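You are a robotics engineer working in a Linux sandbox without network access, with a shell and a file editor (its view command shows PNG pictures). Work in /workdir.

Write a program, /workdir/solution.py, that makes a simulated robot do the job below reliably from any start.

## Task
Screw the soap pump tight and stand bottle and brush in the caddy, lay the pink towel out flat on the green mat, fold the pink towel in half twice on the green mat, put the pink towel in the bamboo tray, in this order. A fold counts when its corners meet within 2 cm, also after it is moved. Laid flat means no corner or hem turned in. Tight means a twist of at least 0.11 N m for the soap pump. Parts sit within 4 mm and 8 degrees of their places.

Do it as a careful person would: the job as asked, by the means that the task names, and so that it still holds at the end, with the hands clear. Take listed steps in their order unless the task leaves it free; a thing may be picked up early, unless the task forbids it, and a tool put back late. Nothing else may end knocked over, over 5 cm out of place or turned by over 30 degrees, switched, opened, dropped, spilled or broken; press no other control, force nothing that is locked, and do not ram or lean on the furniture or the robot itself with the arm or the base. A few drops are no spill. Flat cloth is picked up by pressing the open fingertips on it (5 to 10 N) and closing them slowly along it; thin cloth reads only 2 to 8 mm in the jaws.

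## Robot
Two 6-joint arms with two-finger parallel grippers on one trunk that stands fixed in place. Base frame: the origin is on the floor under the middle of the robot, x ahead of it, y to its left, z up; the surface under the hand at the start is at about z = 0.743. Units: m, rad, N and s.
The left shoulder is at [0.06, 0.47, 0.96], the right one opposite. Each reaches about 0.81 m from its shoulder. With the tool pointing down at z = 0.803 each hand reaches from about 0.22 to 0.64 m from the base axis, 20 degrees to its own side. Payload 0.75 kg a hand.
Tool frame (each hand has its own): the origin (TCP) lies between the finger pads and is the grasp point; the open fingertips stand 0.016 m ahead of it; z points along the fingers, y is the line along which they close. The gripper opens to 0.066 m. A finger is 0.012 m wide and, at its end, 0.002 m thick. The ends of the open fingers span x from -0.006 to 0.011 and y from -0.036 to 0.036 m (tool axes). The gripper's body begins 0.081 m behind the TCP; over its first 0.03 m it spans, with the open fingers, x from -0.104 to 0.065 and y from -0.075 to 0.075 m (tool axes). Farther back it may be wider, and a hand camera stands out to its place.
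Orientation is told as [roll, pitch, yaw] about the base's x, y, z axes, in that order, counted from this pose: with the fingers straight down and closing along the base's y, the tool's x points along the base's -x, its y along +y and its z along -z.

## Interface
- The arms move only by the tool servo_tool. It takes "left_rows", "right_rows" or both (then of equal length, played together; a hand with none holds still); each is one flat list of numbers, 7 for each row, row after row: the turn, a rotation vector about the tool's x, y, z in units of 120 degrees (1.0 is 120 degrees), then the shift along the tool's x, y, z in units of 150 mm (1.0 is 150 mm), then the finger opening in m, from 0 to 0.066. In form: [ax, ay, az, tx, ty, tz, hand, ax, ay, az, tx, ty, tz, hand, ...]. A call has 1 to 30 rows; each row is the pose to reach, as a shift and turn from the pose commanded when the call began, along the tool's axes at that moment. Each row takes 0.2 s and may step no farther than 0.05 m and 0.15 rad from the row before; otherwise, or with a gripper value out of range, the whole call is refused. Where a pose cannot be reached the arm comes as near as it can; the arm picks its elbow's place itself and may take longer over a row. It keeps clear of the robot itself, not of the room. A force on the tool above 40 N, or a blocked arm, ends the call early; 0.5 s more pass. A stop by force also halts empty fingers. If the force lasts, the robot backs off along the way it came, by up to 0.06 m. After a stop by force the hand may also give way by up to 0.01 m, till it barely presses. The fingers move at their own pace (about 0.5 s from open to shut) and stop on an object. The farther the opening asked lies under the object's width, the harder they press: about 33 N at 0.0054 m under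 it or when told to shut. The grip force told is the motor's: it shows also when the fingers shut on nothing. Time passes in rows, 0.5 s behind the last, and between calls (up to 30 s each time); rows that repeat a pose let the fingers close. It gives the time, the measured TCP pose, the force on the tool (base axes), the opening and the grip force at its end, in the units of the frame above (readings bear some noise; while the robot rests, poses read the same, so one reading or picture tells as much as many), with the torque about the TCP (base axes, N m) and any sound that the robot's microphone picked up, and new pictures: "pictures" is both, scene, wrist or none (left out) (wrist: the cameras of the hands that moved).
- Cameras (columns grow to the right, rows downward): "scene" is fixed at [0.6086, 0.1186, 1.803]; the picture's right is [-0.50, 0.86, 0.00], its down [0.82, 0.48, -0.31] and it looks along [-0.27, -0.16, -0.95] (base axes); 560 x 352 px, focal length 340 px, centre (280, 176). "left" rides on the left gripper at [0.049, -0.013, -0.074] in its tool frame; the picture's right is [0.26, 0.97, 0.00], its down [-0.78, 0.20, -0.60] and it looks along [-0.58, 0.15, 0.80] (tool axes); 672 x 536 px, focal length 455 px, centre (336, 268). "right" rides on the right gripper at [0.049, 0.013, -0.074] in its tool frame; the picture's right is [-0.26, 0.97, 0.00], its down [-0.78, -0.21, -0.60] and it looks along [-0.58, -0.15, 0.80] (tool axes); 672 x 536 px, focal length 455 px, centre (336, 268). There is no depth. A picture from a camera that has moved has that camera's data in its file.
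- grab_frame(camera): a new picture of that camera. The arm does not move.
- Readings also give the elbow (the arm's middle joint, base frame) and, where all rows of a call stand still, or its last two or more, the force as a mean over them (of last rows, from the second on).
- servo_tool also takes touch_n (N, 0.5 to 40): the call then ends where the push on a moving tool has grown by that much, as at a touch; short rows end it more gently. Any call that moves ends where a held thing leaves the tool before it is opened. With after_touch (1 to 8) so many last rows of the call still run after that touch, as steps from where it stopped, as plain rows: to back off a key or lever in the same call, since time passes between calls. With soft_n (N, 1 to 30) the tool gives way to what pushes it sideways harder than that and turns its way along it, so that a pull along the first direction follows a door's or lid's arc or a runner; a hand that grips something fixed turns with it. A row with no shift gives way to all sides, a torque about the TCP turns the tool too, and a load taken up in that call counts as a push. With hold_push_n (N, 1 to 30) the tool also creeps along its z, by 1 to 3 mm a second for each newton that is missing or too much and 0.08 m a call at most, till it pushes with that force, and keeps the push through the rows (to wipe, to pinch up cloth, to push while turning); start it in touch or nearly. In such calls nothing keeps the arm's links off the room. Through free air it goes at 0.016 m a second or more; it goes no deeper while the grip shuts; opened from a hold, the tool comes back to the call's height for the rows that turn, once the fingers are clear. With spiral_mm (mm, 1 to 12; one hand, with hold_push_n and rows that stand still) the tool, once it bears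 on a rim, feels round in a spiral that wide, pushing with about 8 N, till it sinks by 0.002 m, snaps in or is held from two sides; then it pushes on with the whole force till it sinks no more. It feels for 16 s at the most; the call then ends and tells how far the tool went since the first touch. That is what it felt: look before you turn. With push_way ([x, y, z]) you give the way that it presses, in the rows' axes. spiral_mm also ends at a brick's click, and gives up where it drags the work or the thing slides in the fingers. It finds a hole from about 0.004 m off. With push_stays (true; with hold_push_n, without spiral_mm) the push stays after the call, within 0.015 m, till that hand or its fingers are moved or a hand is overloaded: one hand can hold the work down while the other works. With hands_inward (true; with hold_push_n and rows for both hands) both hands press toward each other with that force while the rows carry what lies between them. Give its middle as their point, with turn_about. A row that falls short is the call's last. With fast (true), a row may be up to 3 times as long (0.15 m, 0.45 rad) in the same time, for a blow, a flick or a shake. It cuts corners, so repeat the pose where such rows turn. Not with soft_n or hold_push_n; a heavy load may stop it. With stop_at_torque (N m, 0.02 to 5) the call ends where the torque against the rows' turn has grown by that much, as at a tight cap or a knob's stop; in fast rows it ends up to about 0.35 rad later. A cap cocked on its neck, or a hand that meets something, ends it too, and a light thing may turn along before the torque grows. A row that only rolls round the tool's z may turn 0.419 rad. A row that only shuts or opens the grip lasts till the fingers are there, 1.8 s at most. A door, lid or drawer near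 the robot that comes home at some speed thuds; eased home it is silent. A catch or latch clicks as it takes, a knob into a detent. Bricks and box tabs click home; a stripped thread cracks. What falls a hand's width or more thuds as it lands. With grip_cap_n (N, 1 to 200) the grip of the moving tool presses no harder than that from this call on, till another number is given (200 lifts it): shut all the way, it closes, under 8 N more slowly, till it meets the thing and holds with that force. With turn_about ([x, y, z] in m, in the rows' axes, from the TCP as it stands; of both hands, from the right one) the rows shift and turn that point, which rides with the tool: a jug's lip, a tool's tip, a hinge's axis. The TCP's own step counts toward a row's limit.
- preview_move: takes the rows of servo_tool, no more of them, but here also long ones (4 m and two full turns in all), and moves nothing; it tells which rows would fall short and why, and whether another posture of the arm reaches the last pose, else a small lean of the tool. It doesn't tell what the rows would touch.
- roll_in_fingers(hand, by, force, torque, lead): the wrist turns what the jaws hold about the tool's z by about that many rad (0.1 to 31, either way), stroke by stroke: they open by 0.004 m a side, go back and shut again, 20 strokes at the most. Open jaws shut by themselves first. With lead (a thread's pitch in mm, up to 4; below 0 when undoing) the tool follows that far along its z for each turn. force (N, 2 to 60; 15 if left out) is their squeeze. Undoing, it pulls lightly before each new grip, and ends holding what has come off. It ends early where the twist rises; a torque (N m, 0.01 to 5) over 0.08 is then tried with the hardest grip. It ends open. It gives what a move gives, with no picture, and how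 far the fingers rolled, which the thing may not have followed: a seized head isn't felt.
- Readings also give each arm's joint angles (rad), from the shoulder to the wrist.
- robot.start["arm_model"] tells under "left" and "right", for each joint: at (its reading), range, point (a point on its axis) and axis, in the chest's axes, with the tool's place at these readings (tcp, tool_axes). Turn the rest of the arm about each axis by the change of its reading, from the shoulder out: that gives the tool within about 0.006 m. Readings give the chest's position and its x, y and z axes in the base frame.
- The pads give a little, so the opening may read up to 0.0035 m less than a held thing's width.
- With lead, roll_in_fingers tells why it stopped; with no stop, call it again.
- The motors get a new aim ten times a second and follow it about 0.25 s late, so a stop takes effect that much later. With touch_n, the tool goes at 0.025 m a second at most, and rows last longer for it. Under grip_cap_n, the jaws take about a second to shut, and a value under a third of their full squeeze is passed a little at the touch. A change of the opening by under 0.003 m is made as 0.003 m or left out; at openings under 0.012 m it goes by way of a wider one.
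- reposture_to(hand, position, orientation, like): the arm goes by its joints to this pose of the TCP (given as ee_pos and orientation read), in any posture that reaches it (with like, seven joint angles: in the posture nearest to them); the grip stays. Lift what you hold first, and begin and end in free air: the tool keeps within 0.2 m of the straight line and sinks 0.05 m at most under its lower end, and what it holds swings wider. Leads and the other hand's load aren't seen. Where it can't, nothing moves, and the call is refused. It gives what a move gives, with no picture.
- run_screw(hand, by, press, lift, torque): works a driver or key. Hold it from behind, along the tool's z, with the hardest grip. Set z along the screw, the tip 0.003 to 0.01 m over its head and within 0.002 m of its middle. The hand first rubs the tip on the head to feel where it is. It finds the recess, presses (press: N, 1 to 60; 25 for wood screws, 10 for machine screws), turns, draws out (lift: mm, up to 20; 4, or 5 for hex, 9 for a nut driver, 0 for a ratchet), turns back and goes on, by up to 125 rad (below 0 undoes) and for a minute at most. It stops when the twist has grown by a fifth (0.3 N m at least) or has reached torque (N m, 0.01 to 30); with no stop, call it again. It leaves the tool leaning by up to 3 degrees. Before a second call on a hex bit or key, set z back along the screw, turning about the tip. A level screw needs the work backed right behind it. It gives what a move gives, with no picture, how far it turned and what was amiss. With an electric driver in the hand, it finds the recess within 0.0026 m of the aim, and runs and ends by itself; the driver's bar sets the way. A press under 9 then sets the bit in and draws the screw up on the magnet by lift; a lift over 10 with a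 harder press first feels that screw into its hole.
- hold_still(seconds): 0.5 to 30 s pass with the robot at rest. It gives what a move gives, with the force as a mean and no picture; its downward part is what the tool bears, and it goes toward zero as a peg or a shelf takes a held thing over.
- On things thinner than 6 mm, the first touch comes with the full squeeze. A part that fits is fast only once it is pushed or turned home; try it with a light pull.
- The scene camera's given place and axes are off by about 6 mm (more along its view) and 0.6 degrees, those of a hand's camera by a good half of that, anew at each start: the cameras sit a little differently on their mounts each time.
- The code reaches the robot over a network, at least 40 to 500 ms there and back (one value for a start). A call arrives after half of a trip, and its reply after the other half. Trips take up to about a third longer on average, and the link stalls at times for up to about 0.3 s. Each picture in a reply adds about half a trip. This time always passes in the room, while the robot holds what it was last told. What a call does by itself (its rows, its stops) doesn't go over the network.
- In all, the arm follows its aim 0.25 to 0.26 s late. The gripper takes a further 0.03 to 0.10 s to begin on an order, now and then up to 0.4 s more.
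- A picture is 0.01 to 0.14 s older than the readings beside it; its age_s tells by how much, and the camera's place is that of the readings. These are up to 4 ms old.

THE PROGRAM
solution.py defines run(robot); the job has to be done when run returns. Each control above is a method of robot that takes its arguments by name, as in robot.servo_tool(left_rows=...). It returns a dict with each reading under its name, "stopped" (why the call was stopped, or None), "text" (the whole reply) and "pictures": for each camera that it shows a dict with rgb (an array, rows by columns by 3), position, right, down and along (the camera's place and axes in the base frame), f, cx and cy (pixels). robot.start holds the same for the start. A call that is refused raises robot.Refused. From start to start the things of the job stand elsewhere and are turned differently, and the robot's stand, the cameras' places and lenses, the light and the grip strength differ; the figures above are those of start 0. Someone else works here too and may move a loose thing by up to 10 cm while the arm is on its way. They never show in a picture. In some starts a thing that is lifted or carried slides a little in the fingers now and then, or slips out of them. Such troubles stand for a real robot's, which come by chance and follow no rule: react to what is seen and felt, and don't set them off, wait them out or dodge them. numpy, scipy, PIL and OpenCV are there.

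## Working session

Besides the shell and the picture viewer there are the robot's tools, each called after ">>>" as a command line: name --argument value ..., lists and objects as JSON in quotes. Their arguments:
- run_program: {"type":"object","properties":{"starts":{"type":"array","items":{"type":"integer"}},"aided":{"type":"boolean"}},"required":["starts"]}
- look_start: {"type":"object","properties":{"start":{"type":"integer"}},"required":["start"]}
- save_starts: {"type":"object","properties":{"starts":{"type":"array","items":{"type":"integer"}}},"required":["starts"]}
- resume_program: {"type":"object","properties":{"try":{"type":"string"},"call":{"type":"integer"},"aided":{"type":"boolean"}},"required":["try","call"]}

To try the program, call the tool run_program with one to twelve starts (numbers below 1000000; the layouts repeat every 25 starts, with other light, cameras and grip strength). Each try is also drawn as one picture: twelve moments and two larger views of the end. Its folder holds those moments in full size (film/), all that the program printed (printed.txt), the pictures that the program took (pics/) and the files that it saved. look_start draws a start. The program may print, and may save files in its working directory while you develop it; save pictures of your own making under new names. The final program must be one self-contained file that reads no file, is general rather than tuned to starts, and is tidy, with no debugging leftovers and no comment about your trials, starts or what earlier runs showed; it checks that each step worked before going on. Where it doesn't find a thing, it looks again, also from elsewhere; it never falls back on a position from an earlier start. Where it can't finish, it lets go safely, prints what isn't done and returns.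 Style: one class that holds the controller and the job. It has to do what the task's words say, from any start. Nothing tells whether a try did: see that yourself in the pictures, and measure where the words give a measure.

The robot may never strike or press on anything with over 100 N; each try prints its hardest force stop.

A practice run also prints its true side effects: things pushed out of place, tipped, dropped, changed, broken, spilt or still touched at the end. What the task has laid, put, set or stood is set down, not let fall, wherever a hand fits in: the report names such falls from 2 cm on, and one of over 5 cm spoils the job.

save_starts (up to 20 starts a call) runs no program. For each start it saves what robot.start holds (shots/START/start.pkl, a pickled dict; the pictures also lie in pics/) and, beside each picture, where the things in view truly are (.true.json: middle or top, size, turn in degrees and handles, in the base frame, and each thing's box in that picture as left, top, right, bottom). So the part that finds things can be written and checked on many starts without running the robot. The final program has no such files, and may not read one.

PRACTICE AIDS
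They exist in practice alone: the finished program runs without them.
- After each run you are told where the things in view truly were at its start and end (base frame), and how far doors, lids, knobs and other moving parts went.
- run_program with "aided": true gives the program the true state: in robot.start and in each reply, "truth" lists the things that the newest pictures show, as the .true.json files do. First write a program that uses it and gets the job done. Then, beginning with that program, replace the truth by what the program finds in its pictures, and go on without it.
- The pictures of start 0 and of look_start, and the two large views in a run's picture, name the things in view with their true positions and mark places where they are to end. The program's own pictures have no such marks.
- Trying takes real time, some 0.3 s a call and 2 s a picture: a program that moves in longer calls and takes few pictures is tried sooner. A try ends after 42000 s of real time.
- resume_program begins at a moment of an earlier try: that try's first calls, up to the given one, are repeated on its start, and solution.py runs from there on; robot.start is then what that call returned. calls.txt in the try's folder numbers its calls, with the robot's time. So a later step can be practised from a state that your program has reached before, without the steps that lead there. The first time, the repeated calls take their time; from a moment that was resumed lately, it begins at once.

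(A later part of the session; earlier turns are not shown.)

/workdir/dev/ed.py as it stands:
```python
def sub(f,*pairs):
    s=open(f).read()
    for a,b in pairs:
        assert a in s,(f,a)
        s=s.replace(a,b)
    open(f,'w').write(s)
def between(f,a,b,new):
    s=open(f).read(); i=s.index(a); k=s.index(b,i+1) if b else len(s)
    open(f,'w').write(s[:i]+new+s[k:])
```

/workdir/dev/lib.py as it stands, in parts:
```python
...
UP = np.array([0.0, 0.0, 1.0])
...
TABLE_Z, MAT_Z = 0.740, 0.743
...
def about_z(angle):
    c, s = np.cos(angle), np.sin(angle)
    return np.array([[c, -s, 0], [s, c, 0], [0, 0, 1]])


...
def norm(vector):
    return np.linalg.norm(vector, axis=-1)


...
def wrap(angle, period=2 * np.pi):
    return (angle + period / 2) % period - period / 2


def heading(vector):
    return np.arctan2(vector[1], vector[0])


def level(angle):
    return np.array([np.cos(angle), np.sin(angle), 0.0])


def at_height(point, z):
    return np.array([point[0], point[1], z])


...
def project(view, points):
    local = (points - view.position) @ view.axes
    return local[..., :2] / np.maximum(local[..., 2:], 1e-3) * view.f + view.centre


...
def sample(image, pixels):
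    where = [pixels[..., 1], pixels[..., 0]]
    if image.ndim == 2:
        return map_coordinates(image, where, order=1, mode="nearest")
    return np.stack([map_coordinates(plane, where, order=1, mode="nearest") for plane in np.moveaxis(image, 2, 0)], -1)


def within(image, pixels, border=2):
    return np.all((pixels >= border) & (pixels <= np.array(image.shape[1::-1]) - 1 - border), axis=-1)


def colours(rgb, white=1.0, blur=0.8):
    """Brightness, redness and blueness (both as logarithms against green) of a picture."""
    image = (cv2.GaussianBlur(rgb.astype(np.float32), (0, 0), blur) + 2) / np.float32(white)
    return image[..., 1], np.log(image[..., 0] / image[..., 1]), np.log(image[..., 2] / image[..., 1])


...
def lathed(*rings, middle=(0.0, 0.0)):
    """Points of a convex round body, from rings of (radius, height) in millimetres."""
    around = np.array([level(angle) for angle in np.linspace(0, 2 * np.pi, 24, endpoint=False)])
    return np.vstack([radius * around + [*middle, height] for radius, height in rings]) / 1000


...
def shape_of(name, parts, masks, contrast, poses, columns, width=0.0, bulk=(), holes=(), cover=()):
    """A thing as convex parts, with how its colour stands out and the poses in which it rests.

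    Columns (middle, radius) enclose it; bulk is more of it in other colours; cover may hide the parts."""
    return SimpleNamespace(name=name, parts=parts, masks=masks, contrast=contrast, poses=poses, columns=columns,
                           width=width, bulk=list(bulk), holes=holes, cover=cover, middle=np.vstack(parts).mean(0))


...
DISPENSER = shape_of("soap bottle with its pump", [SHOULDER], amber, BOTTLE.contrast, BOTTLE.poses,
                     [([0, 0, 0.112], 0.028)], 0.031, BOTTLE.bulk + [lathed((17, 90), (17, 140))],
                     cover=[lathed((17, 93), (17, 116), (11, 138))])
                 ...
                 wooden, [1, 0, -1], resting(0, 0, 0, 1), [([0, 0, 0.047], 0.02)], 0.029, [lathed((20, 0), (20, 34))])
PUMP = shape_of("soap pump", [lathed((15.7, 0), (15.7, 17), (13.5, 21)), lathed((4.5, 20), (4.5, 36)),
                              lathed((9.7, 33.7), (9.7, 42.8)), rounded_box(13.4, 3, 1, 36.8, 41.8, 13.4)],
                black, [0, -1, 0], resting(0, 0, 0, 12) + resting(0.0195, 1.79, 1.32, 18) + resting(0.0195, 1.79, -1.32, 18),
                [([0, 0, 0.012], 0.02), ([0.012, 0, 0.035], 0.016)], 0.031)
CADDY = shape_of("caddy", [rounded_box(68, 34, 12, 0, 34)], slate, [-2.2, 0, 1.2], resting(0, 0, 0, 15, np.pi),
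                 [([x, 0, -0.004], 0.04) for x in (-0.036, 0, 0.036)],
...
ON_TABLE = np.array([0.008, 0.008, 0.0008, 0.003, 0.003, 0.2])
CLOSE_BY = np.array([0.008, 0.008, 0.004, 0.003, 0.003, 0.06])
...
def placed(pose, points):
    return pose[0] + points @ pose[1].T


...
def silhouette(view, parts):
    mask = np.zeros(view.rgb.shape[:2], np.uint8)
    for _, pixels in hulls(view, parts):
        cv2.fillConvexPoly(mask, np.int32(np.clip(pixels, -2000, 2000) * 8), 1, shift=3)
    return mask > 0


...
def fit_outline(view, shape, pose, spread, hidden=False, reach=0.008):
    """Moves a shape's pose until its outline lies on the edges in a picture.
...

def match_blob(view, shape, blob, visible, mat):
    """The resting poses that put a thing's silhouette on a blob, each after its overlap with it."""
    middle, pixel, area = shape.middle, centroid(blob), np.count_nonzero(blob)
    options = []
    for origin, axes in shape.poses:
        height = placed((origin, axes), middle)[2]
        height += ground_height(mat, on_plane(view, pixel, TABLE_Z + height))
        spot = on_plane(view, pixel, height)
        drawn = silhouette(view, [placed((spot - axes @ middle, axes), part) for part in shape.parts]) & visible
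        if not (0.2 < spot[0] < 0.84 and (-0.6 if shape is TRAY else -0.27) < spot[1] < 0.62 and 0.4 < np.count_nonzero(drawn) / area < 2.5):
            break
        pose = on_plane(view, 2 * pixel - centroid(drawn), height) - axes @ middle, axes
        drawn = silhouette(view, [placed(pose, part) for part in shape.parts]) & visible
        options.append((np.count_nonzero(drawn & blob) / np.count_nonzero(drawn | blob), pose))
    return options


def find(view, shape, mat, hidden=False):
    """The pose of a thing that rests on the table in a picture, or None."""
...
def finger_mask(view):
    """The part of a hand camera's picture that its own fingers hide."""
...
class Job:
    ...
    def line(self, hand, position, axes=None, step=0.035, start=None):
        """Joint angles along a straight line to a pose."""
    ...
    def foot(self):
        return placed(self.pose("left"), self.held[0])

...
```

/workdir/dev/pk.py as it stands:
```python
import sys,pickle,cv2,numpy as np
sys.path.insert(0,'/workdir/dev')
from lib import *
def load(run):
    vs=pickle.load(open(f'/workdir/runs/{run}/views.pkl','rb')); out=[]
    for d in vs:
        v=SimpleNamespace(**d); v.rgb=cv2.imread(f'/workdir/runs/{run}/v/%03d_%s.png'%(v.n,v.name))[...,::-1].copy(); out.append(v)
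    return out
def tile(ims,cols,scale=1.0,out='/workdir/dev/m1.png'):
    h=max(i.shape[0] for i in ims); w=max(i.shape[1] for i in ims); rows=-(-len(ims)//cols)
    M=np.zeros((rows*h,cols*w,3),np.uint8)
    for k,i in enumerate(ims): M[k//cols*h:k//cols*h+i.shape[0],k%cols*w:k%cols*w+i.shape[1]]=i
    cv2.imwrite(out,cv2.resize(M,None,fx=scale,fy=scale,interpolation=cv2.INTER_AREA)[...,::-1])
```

```bash
cd /workdir/dev; cat > /tmp/g.py <<'EOF'
import sys; sys.path.insert(0,"/workdir/dev")
from pk import *
import glob
def facing_nozzle(view, foot):
    """The axes of an upright pump, from where the colour of its head reaches out beyond its round parts."""
    bright, red, blue = colours(view.rgb, view.white)
    image = np.dstack([np.log(bright), 4 * red, 4 * blue])
    head = np.median(sample(image, project(view, foot + lathed((5, 42.8)))), 0)
    likeness = np.clip(0.6 - norm(image - head), -0.3, 0.3) * ~finger_mask(view)
    likeness[cv2.dilate(silhouette(view, [foot + part for part in PUMP.parts[:-1]]).view(np.uint8), np.ones((3, 3), np.uint8)) > 0] = 0
    frames = [about_z(angle) for angle in np.radians(np.arange(0, 360, 8))]
    scores = [likeness[silhouette(view, [placed((foot, axes), PUMP.parts[-1])])].sum() for axes in frames]
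    return frames[np.argmax(gaussian_filter1d(scores, 1.5, mode="wrap"))]
ims=[]
for run in sorted(glob.glob('/workdir/runs/01[67]_start*')):
    run=run.split('/')[-1]
    if int(run.split('start')[1])>=100: continue
    vs=load(run); last=None;k=0
    for v in vs:
        T={t['name']:t for t in v.truth or []}
        if v.name!='left' or 'soap pump' not in T or T['soap pump']['tilt']>8 or v.opening<.05: continue
        t=T['soap pump']; h=np.radians(t['yaw']-90); foot=np.array(t['centre'])-.0055*level(h)-.0215*UP
        if not within(v.rgb,project(v,foot+.03*UP),40): continue
        on=foot[2]>.8
        k+=1
        if on and k%3: continue
        if on:
            p=find(v,DISPENSER,v.mat); 
            p2,q=fit_outline(v,DISPENSER,(at_height(foot,MAT_Z)+[-.003,0,0],np.eye(3)),ON_TABLE)
            f=p2[0]+.0955*UP
        else:
            p=find(v,PUMP,v.mat); q=0
            f=foot+[-.003,0,0] if p is None else p[0]
        A=facing_nozzle(v,f); e=np.degrees(wrap(heading(A[:,0])-h))
        print(run,v.n,'%.0f'%v.t,'on' if on else '  ','d %.2f'%norm(foot-v.position),'found',p is not None,'q %.2f'%q,'nozzle err %.0f'%e,'' if on or p is None else 'find err %.0f'%np.degrees(wrap(heading(p[1][:,0])-h)))
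        c=np.int32(project(v,foot+.02*UP)); im=v.rgb.copy()
        cv2.line(im,*[tuple(np.int32(project(v,f+.042*UP+r*A[:,0])).tolist()) for r in (0,.027)],(255,255,0),1)
        im=np.pad(im,((100,100),(100,100),(0,0)))[c[1]:c[1]+200,c[0]:c[0]+200].copy(); cv2.putText(im,f'{run[8:]} {v.n} {e:.0f}',(2,12),0,.45,(255,0,0),1); ims.append(im)
tile(ims[:60],10,1.)
EOF
python3 /tmp/g.py
```

```text
016_start11 1 10    d 0.37 found False q 0.00 nozzle err 152 
016_start11 2 12    d 0.39 found True q 0.00 nozzle err 128 find err -0
016_start11 7 39    d 0.33 found True q 0.00 nozzle err 0 find err 1
016_start11 8 43    d 0.18 found True q 0.00 nozzle err 16 find err -0
016_start11 9 44    d 0.16 found True q 0.00 nozzle err 8 find err -1
016_start11 10 47    d 0.12 found True q 0.00 nozzle err 16 find err -0
016_start36 1 11    d 0.37 found False q 0.00 nozzle err 152 
016_start36 2 14    d 0.39 found True q 0.00 nozzle err 152 find err 0
016_start36 7 49    d 0.33 found True q 0.00 nozzle err -8 find err 1
016_start36 8 53    d 0.18 found True q 0.00 nozzle err 8 find err -0
016_start36 9 54    d 0.16 found True q 0.00 nozzle err 8 find err -0
016_start36 10 58    d 0.11 found True q 0.00 nozzle err 16 find err 0
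017_start0 11 110    d 0.33 found True q 0.00 nozzle err -1 find err -0
017_start0 12 117    d 0.17 found True q 0.00 nozzle err -1 find err -0
017_start0 13 119    d 0.16 found True q 0.00 nozzle err -1 find err -0
017_start0 14 123    d 0.11 found True q 0.00 nozzle err -1 find err 0
017_start0 42 255    d 0.41 found False q 0.00 nozzle err 57 
017_start0 43 258    d 0.33 found True q 0.00 nozzle err 1 find err -152
017_start0 44 263    d 0.17 found True q 0.00 nozzle err 1 find err 1
017_start0 45 265    d 0.16 found True q 0.00 nozzle err 1 find err -0
017_start0 46 269    d 0.11 found False q 0.00 nozzle err 9 
017_start0 50 330    d 0.42 found False q 0.00 nozzle err 83 
017_start0 51 332    d 0.34 found True q 0.00 nozzle err 3 find err -1
017_start0 52 338    d 0.17 found True q 0.00 nozzle err 3 find err 1
017_start0 53 340    d 0.16 found True q 0.00 nozzle err 3 find err -0
017_start0 54 344    d 0.11 found False q 0.00 nozzle err 3 
017_start0 58 409    d 0.41 found False q 0.00 nozzle err 43 
017_start0 59 411    d 0.33 found True q 0.00 nozzle err 3 find err 2
017_start0 60 416    d 0.17 found True q 0.00 nozzle err 3 find err 1
017_start0 61 418    d 0.16 found True q 0.00 nozzle err 3 find err 0
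017_start0 62 422    d 0.11 found True q 0.00 nozzle err 3 find err 1
017_start1 11 97    d 0.33 found True q 0.00 nozzle err -1 find err 0
017_start1 12 102    d 0.17 found True q 0.00 nozzle err 0 find err 1
017_start1 14 109    d 0.17 found True q 0.00 nozzle err 2 find err 1
017_start1 15 111    d 0.15 found True q 0.00 nozzle err 2 find err 1
017_start1 16 113    d 0.10 found True q 0.00 nozzle err -6 find err 0
017_start1 33 178 on d 0.10 found False q 0.81 nozzle err 110 
017_start1 43 211 on d 0.24 found False q 1.00 nozzle err -34 
017_start1 53 235 on d 0.29 found False q 0.99 nozzle err -42 
017_start1 56 242 on d 0.29 found False q 0.99 nozzle err -42 
017_start1 66 262 on d 0.23 found False q 1.00 nozzle err 30 
017_start1 76 284 on d 0.24 found False q 0.99 nozzle err -34 
017_start36 1 11    d 0.39 found True q 0.00 nozzle err 152 find err 0
017_start36 5 39    d 0.33 found True q 0.00 nozzle err -8 find err 1
017_start36 6 44    d 0.18 found True q 0.00 nozzle err 8 find err -0
017_start36 7 46    d 0.16 found True q 0.00 nozzle err 8 find err -0
017_start36 8 49    d 0.11 found True q 0.00 nozzle err 16 find err 0
017_start36 12 104    d 0.42 found False q 0.00 nozzle err -138 
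017_start36 13 106    d 0.33 found True q 0.00 nozzle err -2 find err 13
017_start36 14 110    d 0.18 found True q 0.00 nozzle err 6 find err -3
017_start36 15 112    d 0.16 found True q 0.00 nozzle err 6 find err -2
017_start36 16 116    d 0.11 found True q 0.00 nozzle err 14 find err 9
017_start36 20 169    d 0.42 found False q 0.00 nozzle err -151 
017_start36 21 171    d 0.33 found True q 0.00 nozzle err -15 find err -1
017_start36 22 175    d 0.18 found True q 0.00 nozzle err 9 find err -2
017_start36 23 177    d 0.16 found True q 0.00 nozzle err 1 find err -2
017_start36 24 181    d 0.11 found True q 0.00 nozzle err 9 find err -1
017_start36 28 234    d 0.42 found False q 0.00 nozzle err -139 
017_start36 29 236    d 0.33 found True q 0.00 nozzle err -3 find err -20
017_start36 30 240    d 0.18 found True q 0.00 nozzle err -3 find err -16
017_start36 31 242    d 0.16 found True q 0.00 nozzle err -3 find err -1
017_start36 32 246    d 0.11 found True q 0.00 nozzle err 13 find err 10
017_start36 49 322 on d 0.11 found False q 1.00 nozzle err -44 
017_start36 55 371 on d 0.12 found False q 0.97 nozzle err 121 
017_start36 67 423 on d 0.24 found False q 0.96 nozzle err -27 
017_start36 78 455 on d 0.29 found False q 1.00 nozzle err -27 
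017_start36 82 466 on d 0.29 found False q 1.00 nozzle err -27 
017_start36 92 491 on d 0.23 found False q 1.00 nozzle err 13 
017_start36 103 522 on d 0.24 found False q 0.96 nozzle err -27 
017_start9 13 112    d 0.33 found True q 0.00 nozzle err -1 find err 0
017_start9 14 118    d 0.18 found True q 0.00 nozzle err -1 find err 1
017_start9 15 120    d 0.16 found True q 0.00 nozzle err -1 find err 1
017_start9 16 123    d 0.11 found True q 0.00 nozzle err -1 find err 1
017_start9 20 180    d 0.42 found False q 0.00 nozzle err 43 
017_start9 21 182    d 0.33 found True q 0.00 nozzle err 3 find err -166
017_start9 22 187    d 0.18 found True q 0.00 nozzle err 3 find err 1
017_start9 23 189    d 0.16 found True q 0.00 nozzle err 3 find err 1
017_start9 24 193    d 0.11 found True q 0.00 nozzle err 3 find err 0
017_start9 37 287 on d 0.11 found False q 0.77 nozzle err 155 
017_start9 50 360 on d 0.29 found False q 0.97 nozzle err 4 
017_start9 54 373 on d 0.29 found False q 0.99 nozzle err 172 
017_start9 64 400 on d 0.23 found False q 1.00 nozzle err -12 
017_start9 75 434 on d 0.24 found False q 1.00 nozzle err 172 
017_start9 86 468 on d 0.29 found False q 0.96 nozzle err 4 
```

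View /workdir/dev/m1.png

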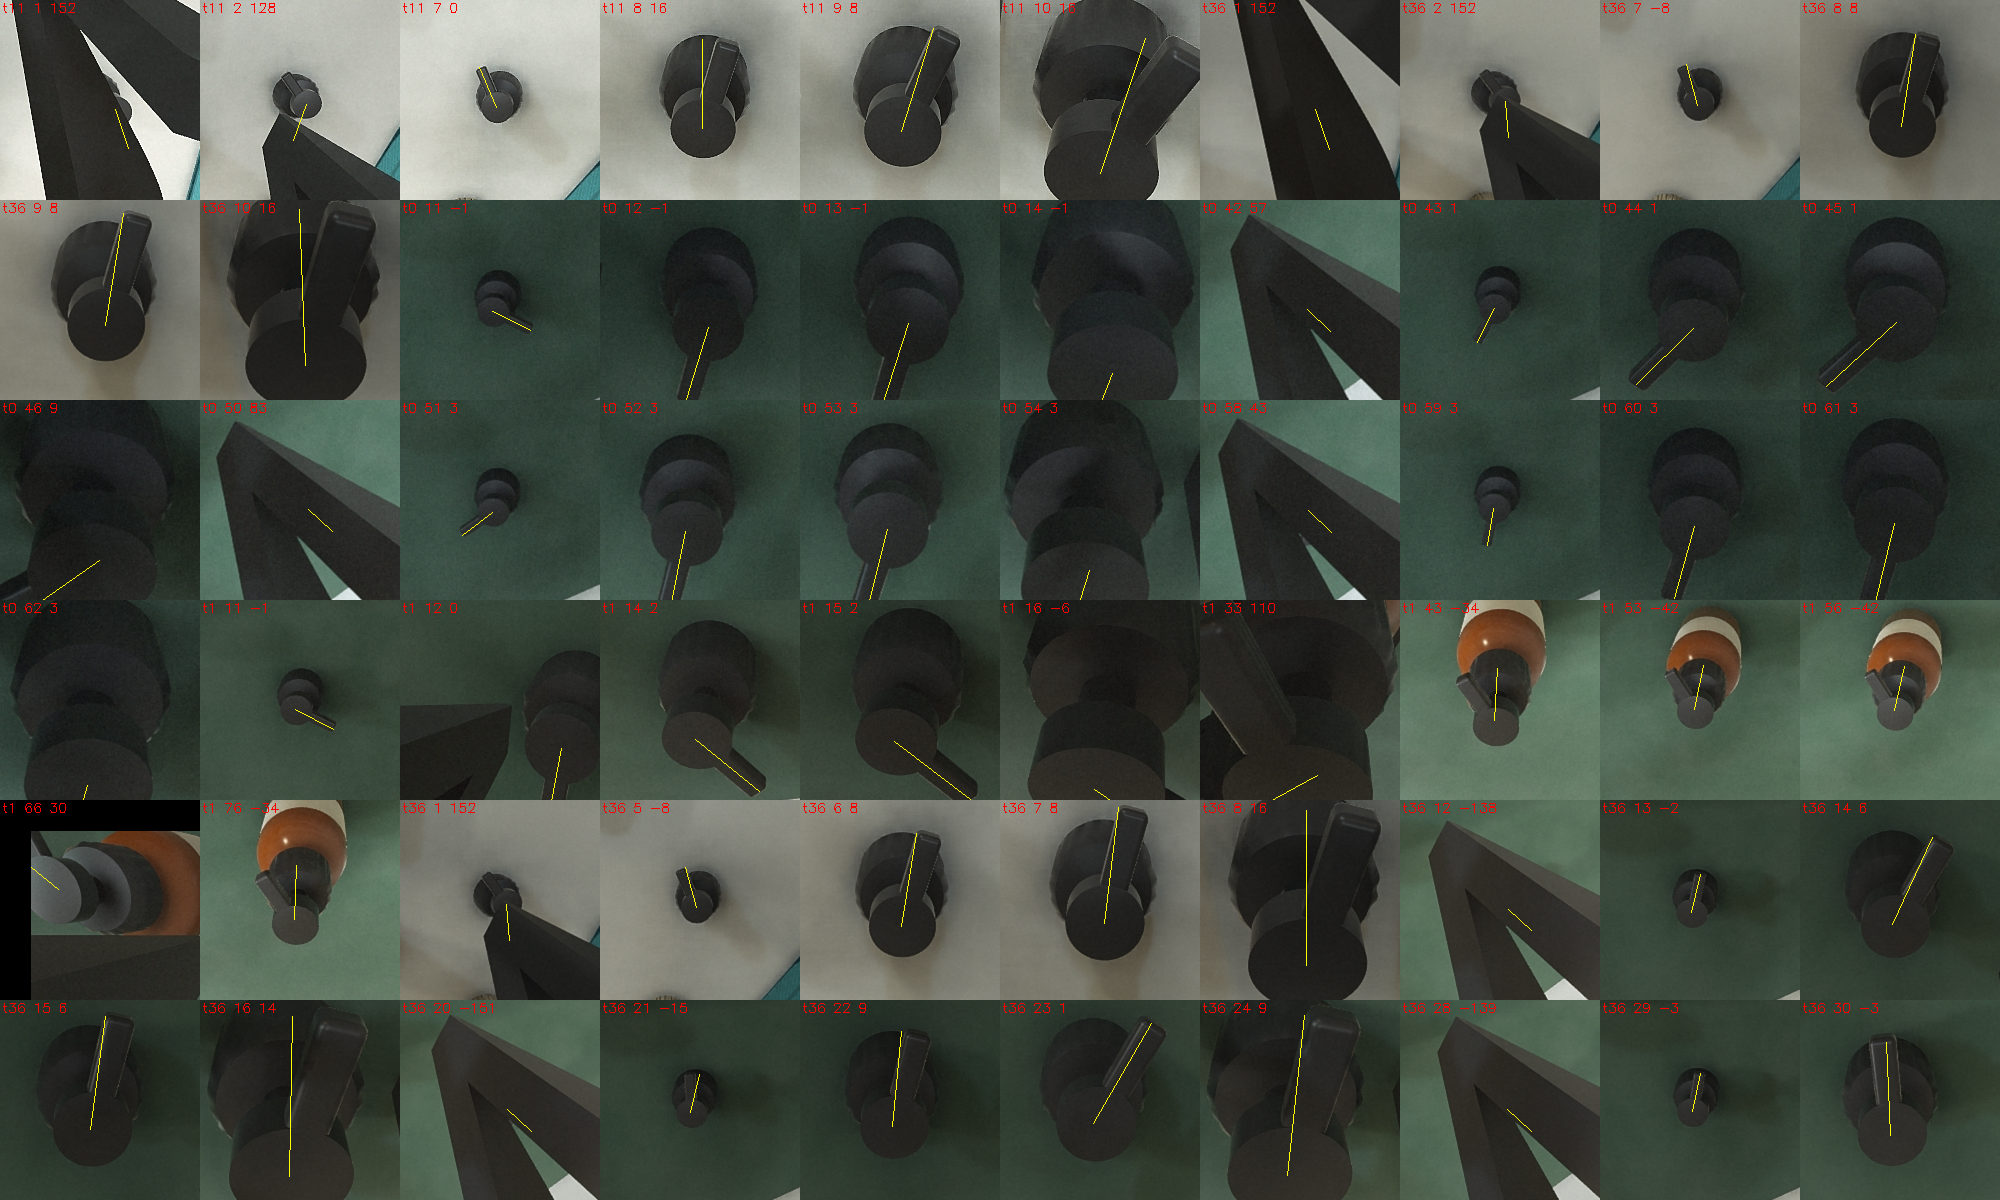

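```bash
cd /workdir/dev; python3 - <<'EOF'
from ed import *
f='src/b_things.py'
sub(f,("""        drawn = silhouette(view, [placed((spot - axes @ middle, axes), part) for part in shape.parts]) & visible
""","""        drawn = showing(view, shape, (spot - axes @ middle, axes)) & visible
"""),("""        drawn = silhouette(view, [placed(pose, part) for part in shape.parts]) & visible
""","""        drawn = showing(view, shape, pose) & visible
"""),("""def match_blob(""",'''def showing(view, shape, pose):
    """The pixels in which a thing shows its own colour."""
    parts, cover = (silhouette(view, [placed(pose, part) for part in group]) for group in (shape.parts, shape.cover))
    return parts & ~cover


def match_blob('''))
s=open(f).read()
s=s.rstrip('\n')+'''


def facing_nozzle(view, foot):
    """The axes of an upright pump, from where the colour of its head reaches out beyond its round parts."""
    bright, red, blue = colours(view.rgb, view.white)
    image = np.dstack([np.log(bright), 4 * red, 4 * blue])
    difference = image - np.median(sample(image, project(view, foot + lathed((5, 42.8)))), 0)
    body = cv2.dilate(silhouette(view, [foot + part for part in PUMP.parts[:-1]]).view(np.uint8), np.ones((3, 3), np.uint8))
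    likeness = np.clip(0.6 - norm(np.maximum(difference, [0, -9, -9])), -0.3, 0.3) * ~(finger_mask(view) | (body > 0))
    frames = [about_z(angle) for angle in np.radians(np.arange(0, 360, 8))]
    scores = [likeness[silhouette(view, [placed((foot, axes), PUMP.parts[-1])])].sum() for axes in frames]
    return frames[np.argmax(gaussian_filter1d(scores, 1.5, mode="wrap"))]

'''
open(f,'w').write(s)
s=open('/tmp/g.py').read()
i=s.index('def facing_nozzle'); k=s.index('ims=[]')
s=s[:i]+s[k:]
s=s.replace("if on and k%3: continue","if not on: continue").replace("ims[:60]","ims[:70]")
open('/tmp/g.py','w').write(s)
EOF
cat src/[a-y]_*.py > lib.py; python3 /tmp/g.py
```

```text
017_start1 33 178 on d 0.10 found False q 0.81 nozzle err 78 
017_start1 34 192 on d 0.29 found True q 1.00 nozzle err -34 
017_start1 42 210 on d 0.29 found True q 0.95 nozzle err -42 
017_start1 43 211 on d 0.24 found True q 1.00 nozzle err -34 
017_start1 44 213 on d 0.23 found True q 0.97 nozzle err 14 
017_start1 45 218 on d 0.29 found True q 0.97 nozzle err -42 
017_start1 53 235 on d 0.29 found True q 0.99 nozzle err -42 
017_start1 54 236 on d 0.24 found True q 1.00 nozzle err -34 
017_start1 55 238 on d 0.23 found True q 0.97 nozzle err 14 
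017_start1 56 242 on d 0.29 found True q 0.99 nozzle err -42 
017_start1 64 259 on d 0.29 found True q 0.98 nozzle err -42 
017_start1 65 260 on d 0.24 found True q 1.00 nozzle err -34 
017_start1 66 262 on d 0.23 found True q 1.00 nozzle err 14 
017_start1 67 265 on d 0.29 found True q 1.00 nozzle err -42 
017_start1 75 283 on d 0.29 found True q 1.00 nozzle err -42 
017_start1 76 284 on d 0.24 found True q 0.99 nozzle err -34 
017_start1 77 286 on d 0.23 found True q 1.00 nozzle err 14 
017_start36 49 322 on d 0.11 found True q 1.00 nozzle err -60 
017_start36 51 338 on d 0.12 found True q 0.99 nozzle err 127 
017_start36 53 354 on d 0.11 found True q 0.91 nozzle err -55 
017_start36 55 371 on d 0.12 found True q 0.97 nozzle err 113 
017_start36 58 401 on d 0.29 found True q 1.00 nozzle err -27 
017_start36 66 422 on d 0.29 found True q 1.00 nozzle err -27 
017_start36 67 423 on d 0.24 found True q 0.96 nozzle err -27 
017_start36 68 425 on d 0.23 found True q 0.98 nozzle err 5 
017_start36 70 433 on d 0.29 found True q 1.00 nozzle err -27 
017_start36 78 455 on d 0.29 found True q 1.00 nozzle err -27 
017_start36 79 456 on d 0.24 found True q 0.95 nozzle err -27 
017_start36 80 459 on d 0.23 found True q 1.00 nozzle err 5 
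017_start36 82 466 on d 0.29 found True q 1.00 nozzle err -27 
017_start36 90 488 on d 0.29 found True q 1.00 nozzle err -27 
017_start36 91 489 on d 0.24 found True q 0.96 nozzle err -27 
017_start36 92 491 on d 0.23 found True q 1.00 nozzle err 5 
017_start36 94 499 on d 0.29 found True q 1.00 nozzle err -27 
017_start36 102 520 on d 0.29 found True q 1.00 nozzle err -27 
017_start36 103 522 on d 0.24 found True q 0.96 nozzle err -27 
017_start36 104 524 on d 0.23 found True q 1.00 nozzle err 5 
017_start9 33 250 on d 0.11 found True q 0.80 nozzle err 139 
017_start9 35 268 on d 0.12 found True q 0.88 nozzle err -41 
017_start9 37 287 on d 0.11 found True q 0.77 nozzle err 139 
017_start9 39 304 on d 0.12 found True q 0.75 nozzle err -54 
017_start9 42 337 on d 0.29 found True q 1.00 nozzle err 172 
017_start9 50 360 on d 0.29 found True q 0.97 nozzle err 4 
017_start9 51 362 on d 0.24 found True q 0.99 nozzle err 4 
017_start9 52 365 on d 0.23 found True q 1.00 nozzle err -4 
017_start9 54 373 on d 0.29 found True q 0.99 nozzle err 172 
017_start9 62 396 on d 0.29 found True q 0.99 nozzle err 172 
017_start9 63 398 on d 0.24 found True q 0.99 nozzle err 172 
017_start9 64 400 on d 0.23 found True q 1.00 nozzle err -4 
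017_start9 66 409 on d 0.29 found True q 0.97 nozzle err 4 
017_start9 74 432 on d 0.29 found True q 0.99 nozzle err 4 
017_start9 75 434 on d 0.24 found True q 1.00 nozzle err 172 
017_start9 76 436 on d 0.23 found True q 1.00 nozzle err -4 
017_start9 78 445 on d 0.29 found True q 0.97 nozzle err 172 
017_start9 86 468 on d 0.29 found True q 0.96 nozzle err 4 
017_start9 87 470 on d 0.24 found True q 1.00 nozzle err 4 
017_start9 88 472 on d 0.24 found True q 1.00 nozzle err -4 
```

View /workdir/dev/m1.png

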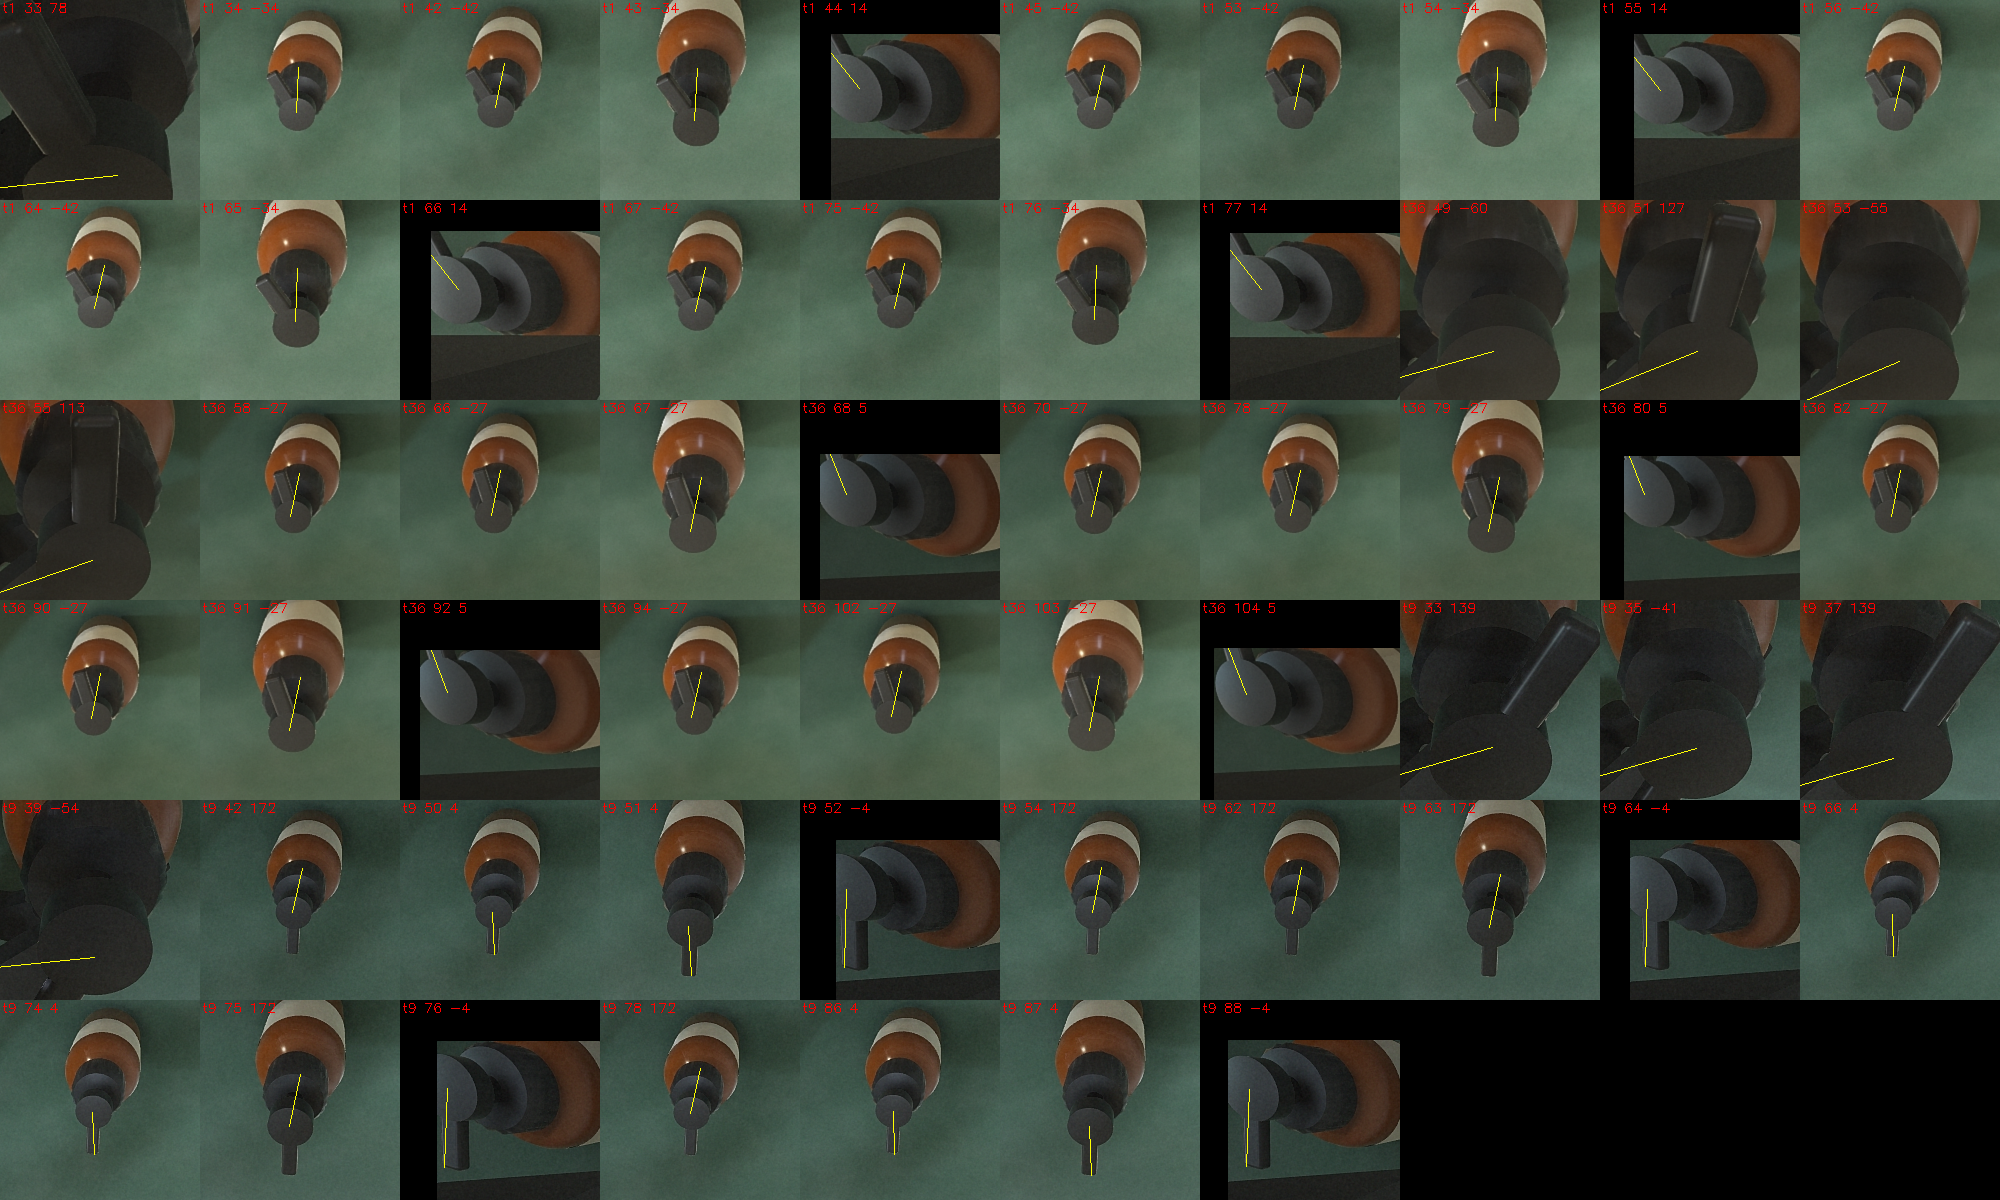

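```bash
cd /workdir/dev; python3 - <<'EOF'
from ed import *
f='src/b_things.py'
between(f,"def facing_nozzle",None,'''def facing_nozzle(view, foot):
    """The axes of an upright pump, from where the colour of its head reaches out beyond its round parts."""
    foot = fit_outline(view, ROUND_PUMP, (foot, np.eye(3)), CLOSE_BY / 2, reach=0.004)[0][0]
    bright, red, blue = colours(view.rgb, view.white)
    image = np.dstack([np.log(bright), 4 * red, 4 * blue])
    difference = image - np.median(sample(image, project(view, foot + lathed((5, 42.8)))), 0)
    body = silhouette(view, [foot + part * [1.13, 1.13, 1] for part in ROUND_PUMP.parts + [lathed((15.7, -4), (15.7, 0))]])
    likeness = np.clip(0.6 - norm(np.maximum(difference, [0, -9, -9])), -0.1, 0.3) * ~(finger_mask(view) | body)
    frames = [about_z(angle) for angle in np.radians(np.arange(0, 360, 8))]
    scores = [likeness[silhouette(view, [placed((foot, axes), PUMP.parts[-1])])].sum() for axes in frames]
    return frames[np.argmax(gaussian_filter1d(scores, 1.0, mode="wrap"))]

''')
sub(f,("CADDY = shape_of(",'ROUND_PUMP = shape_of("pump without its nozzle", PUMP.parts[:-1], black, PUMP.contrast, [], [])\nCADDY = shape_of('))
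s=open('/tmp/g.py').read().replace("if not on: continue","if norm(foot-v.position)<.15 or norm(foot-v.position)>.35: continue").replace("print(run,v.n","0 and print(run,v.n").replace("c=np.int32(project","print(int(on),'%.0f'%e,end='; '); c=np.int32(project")
open('/tmp/g.py','w').write(s)
EOF
cat src/[a-y]_*.py > lib.py; python3 /tmp/g.py
```

```text
0 0; 0 16; 0 8; 0 0; 0 16; 0 0; 0 -1; 0 -1; 0 -1; 0 1; 0 1; 0 1; 0 3; 0 3; 0 3; 0 3; 0 3; 0 3; 0 -1; 0 0; 0 2; 0 2; 1 -2; 1 -2; 1 -2; 1 6; 1 -2; 1 -2; 1 -2; 1 6; 1 -2; 1 -2; 1 -2; 1 6; 1 -2; 1 -2; 1 -2; 1 6; 0 0; 0 16; 0 0; 0 -2; 0 -2; 0 -2; 0 -15; 0 17; 0 1; 0 -3; 0 -3; 0 -3; 1 -27; 1 -27; 1 -19; 1 5; 1 -27; 1 -27; 1 -19; 1 13; 1 -27; 1 -27; 1 -19; 1 5; 1 -27; 1 -27; 1 -27; 1 5; 0 -1; 0 -1; 0 -1; 0 3; 0 3; 0 3; 1 4; 1 4; 1 4; 1 -4; 1 4; 1 4; 1 4; 1 -4; 1 4; 1 4; 1 4; 1 -4; 1 4; 1 4; 1 4; 1 -4; 
```

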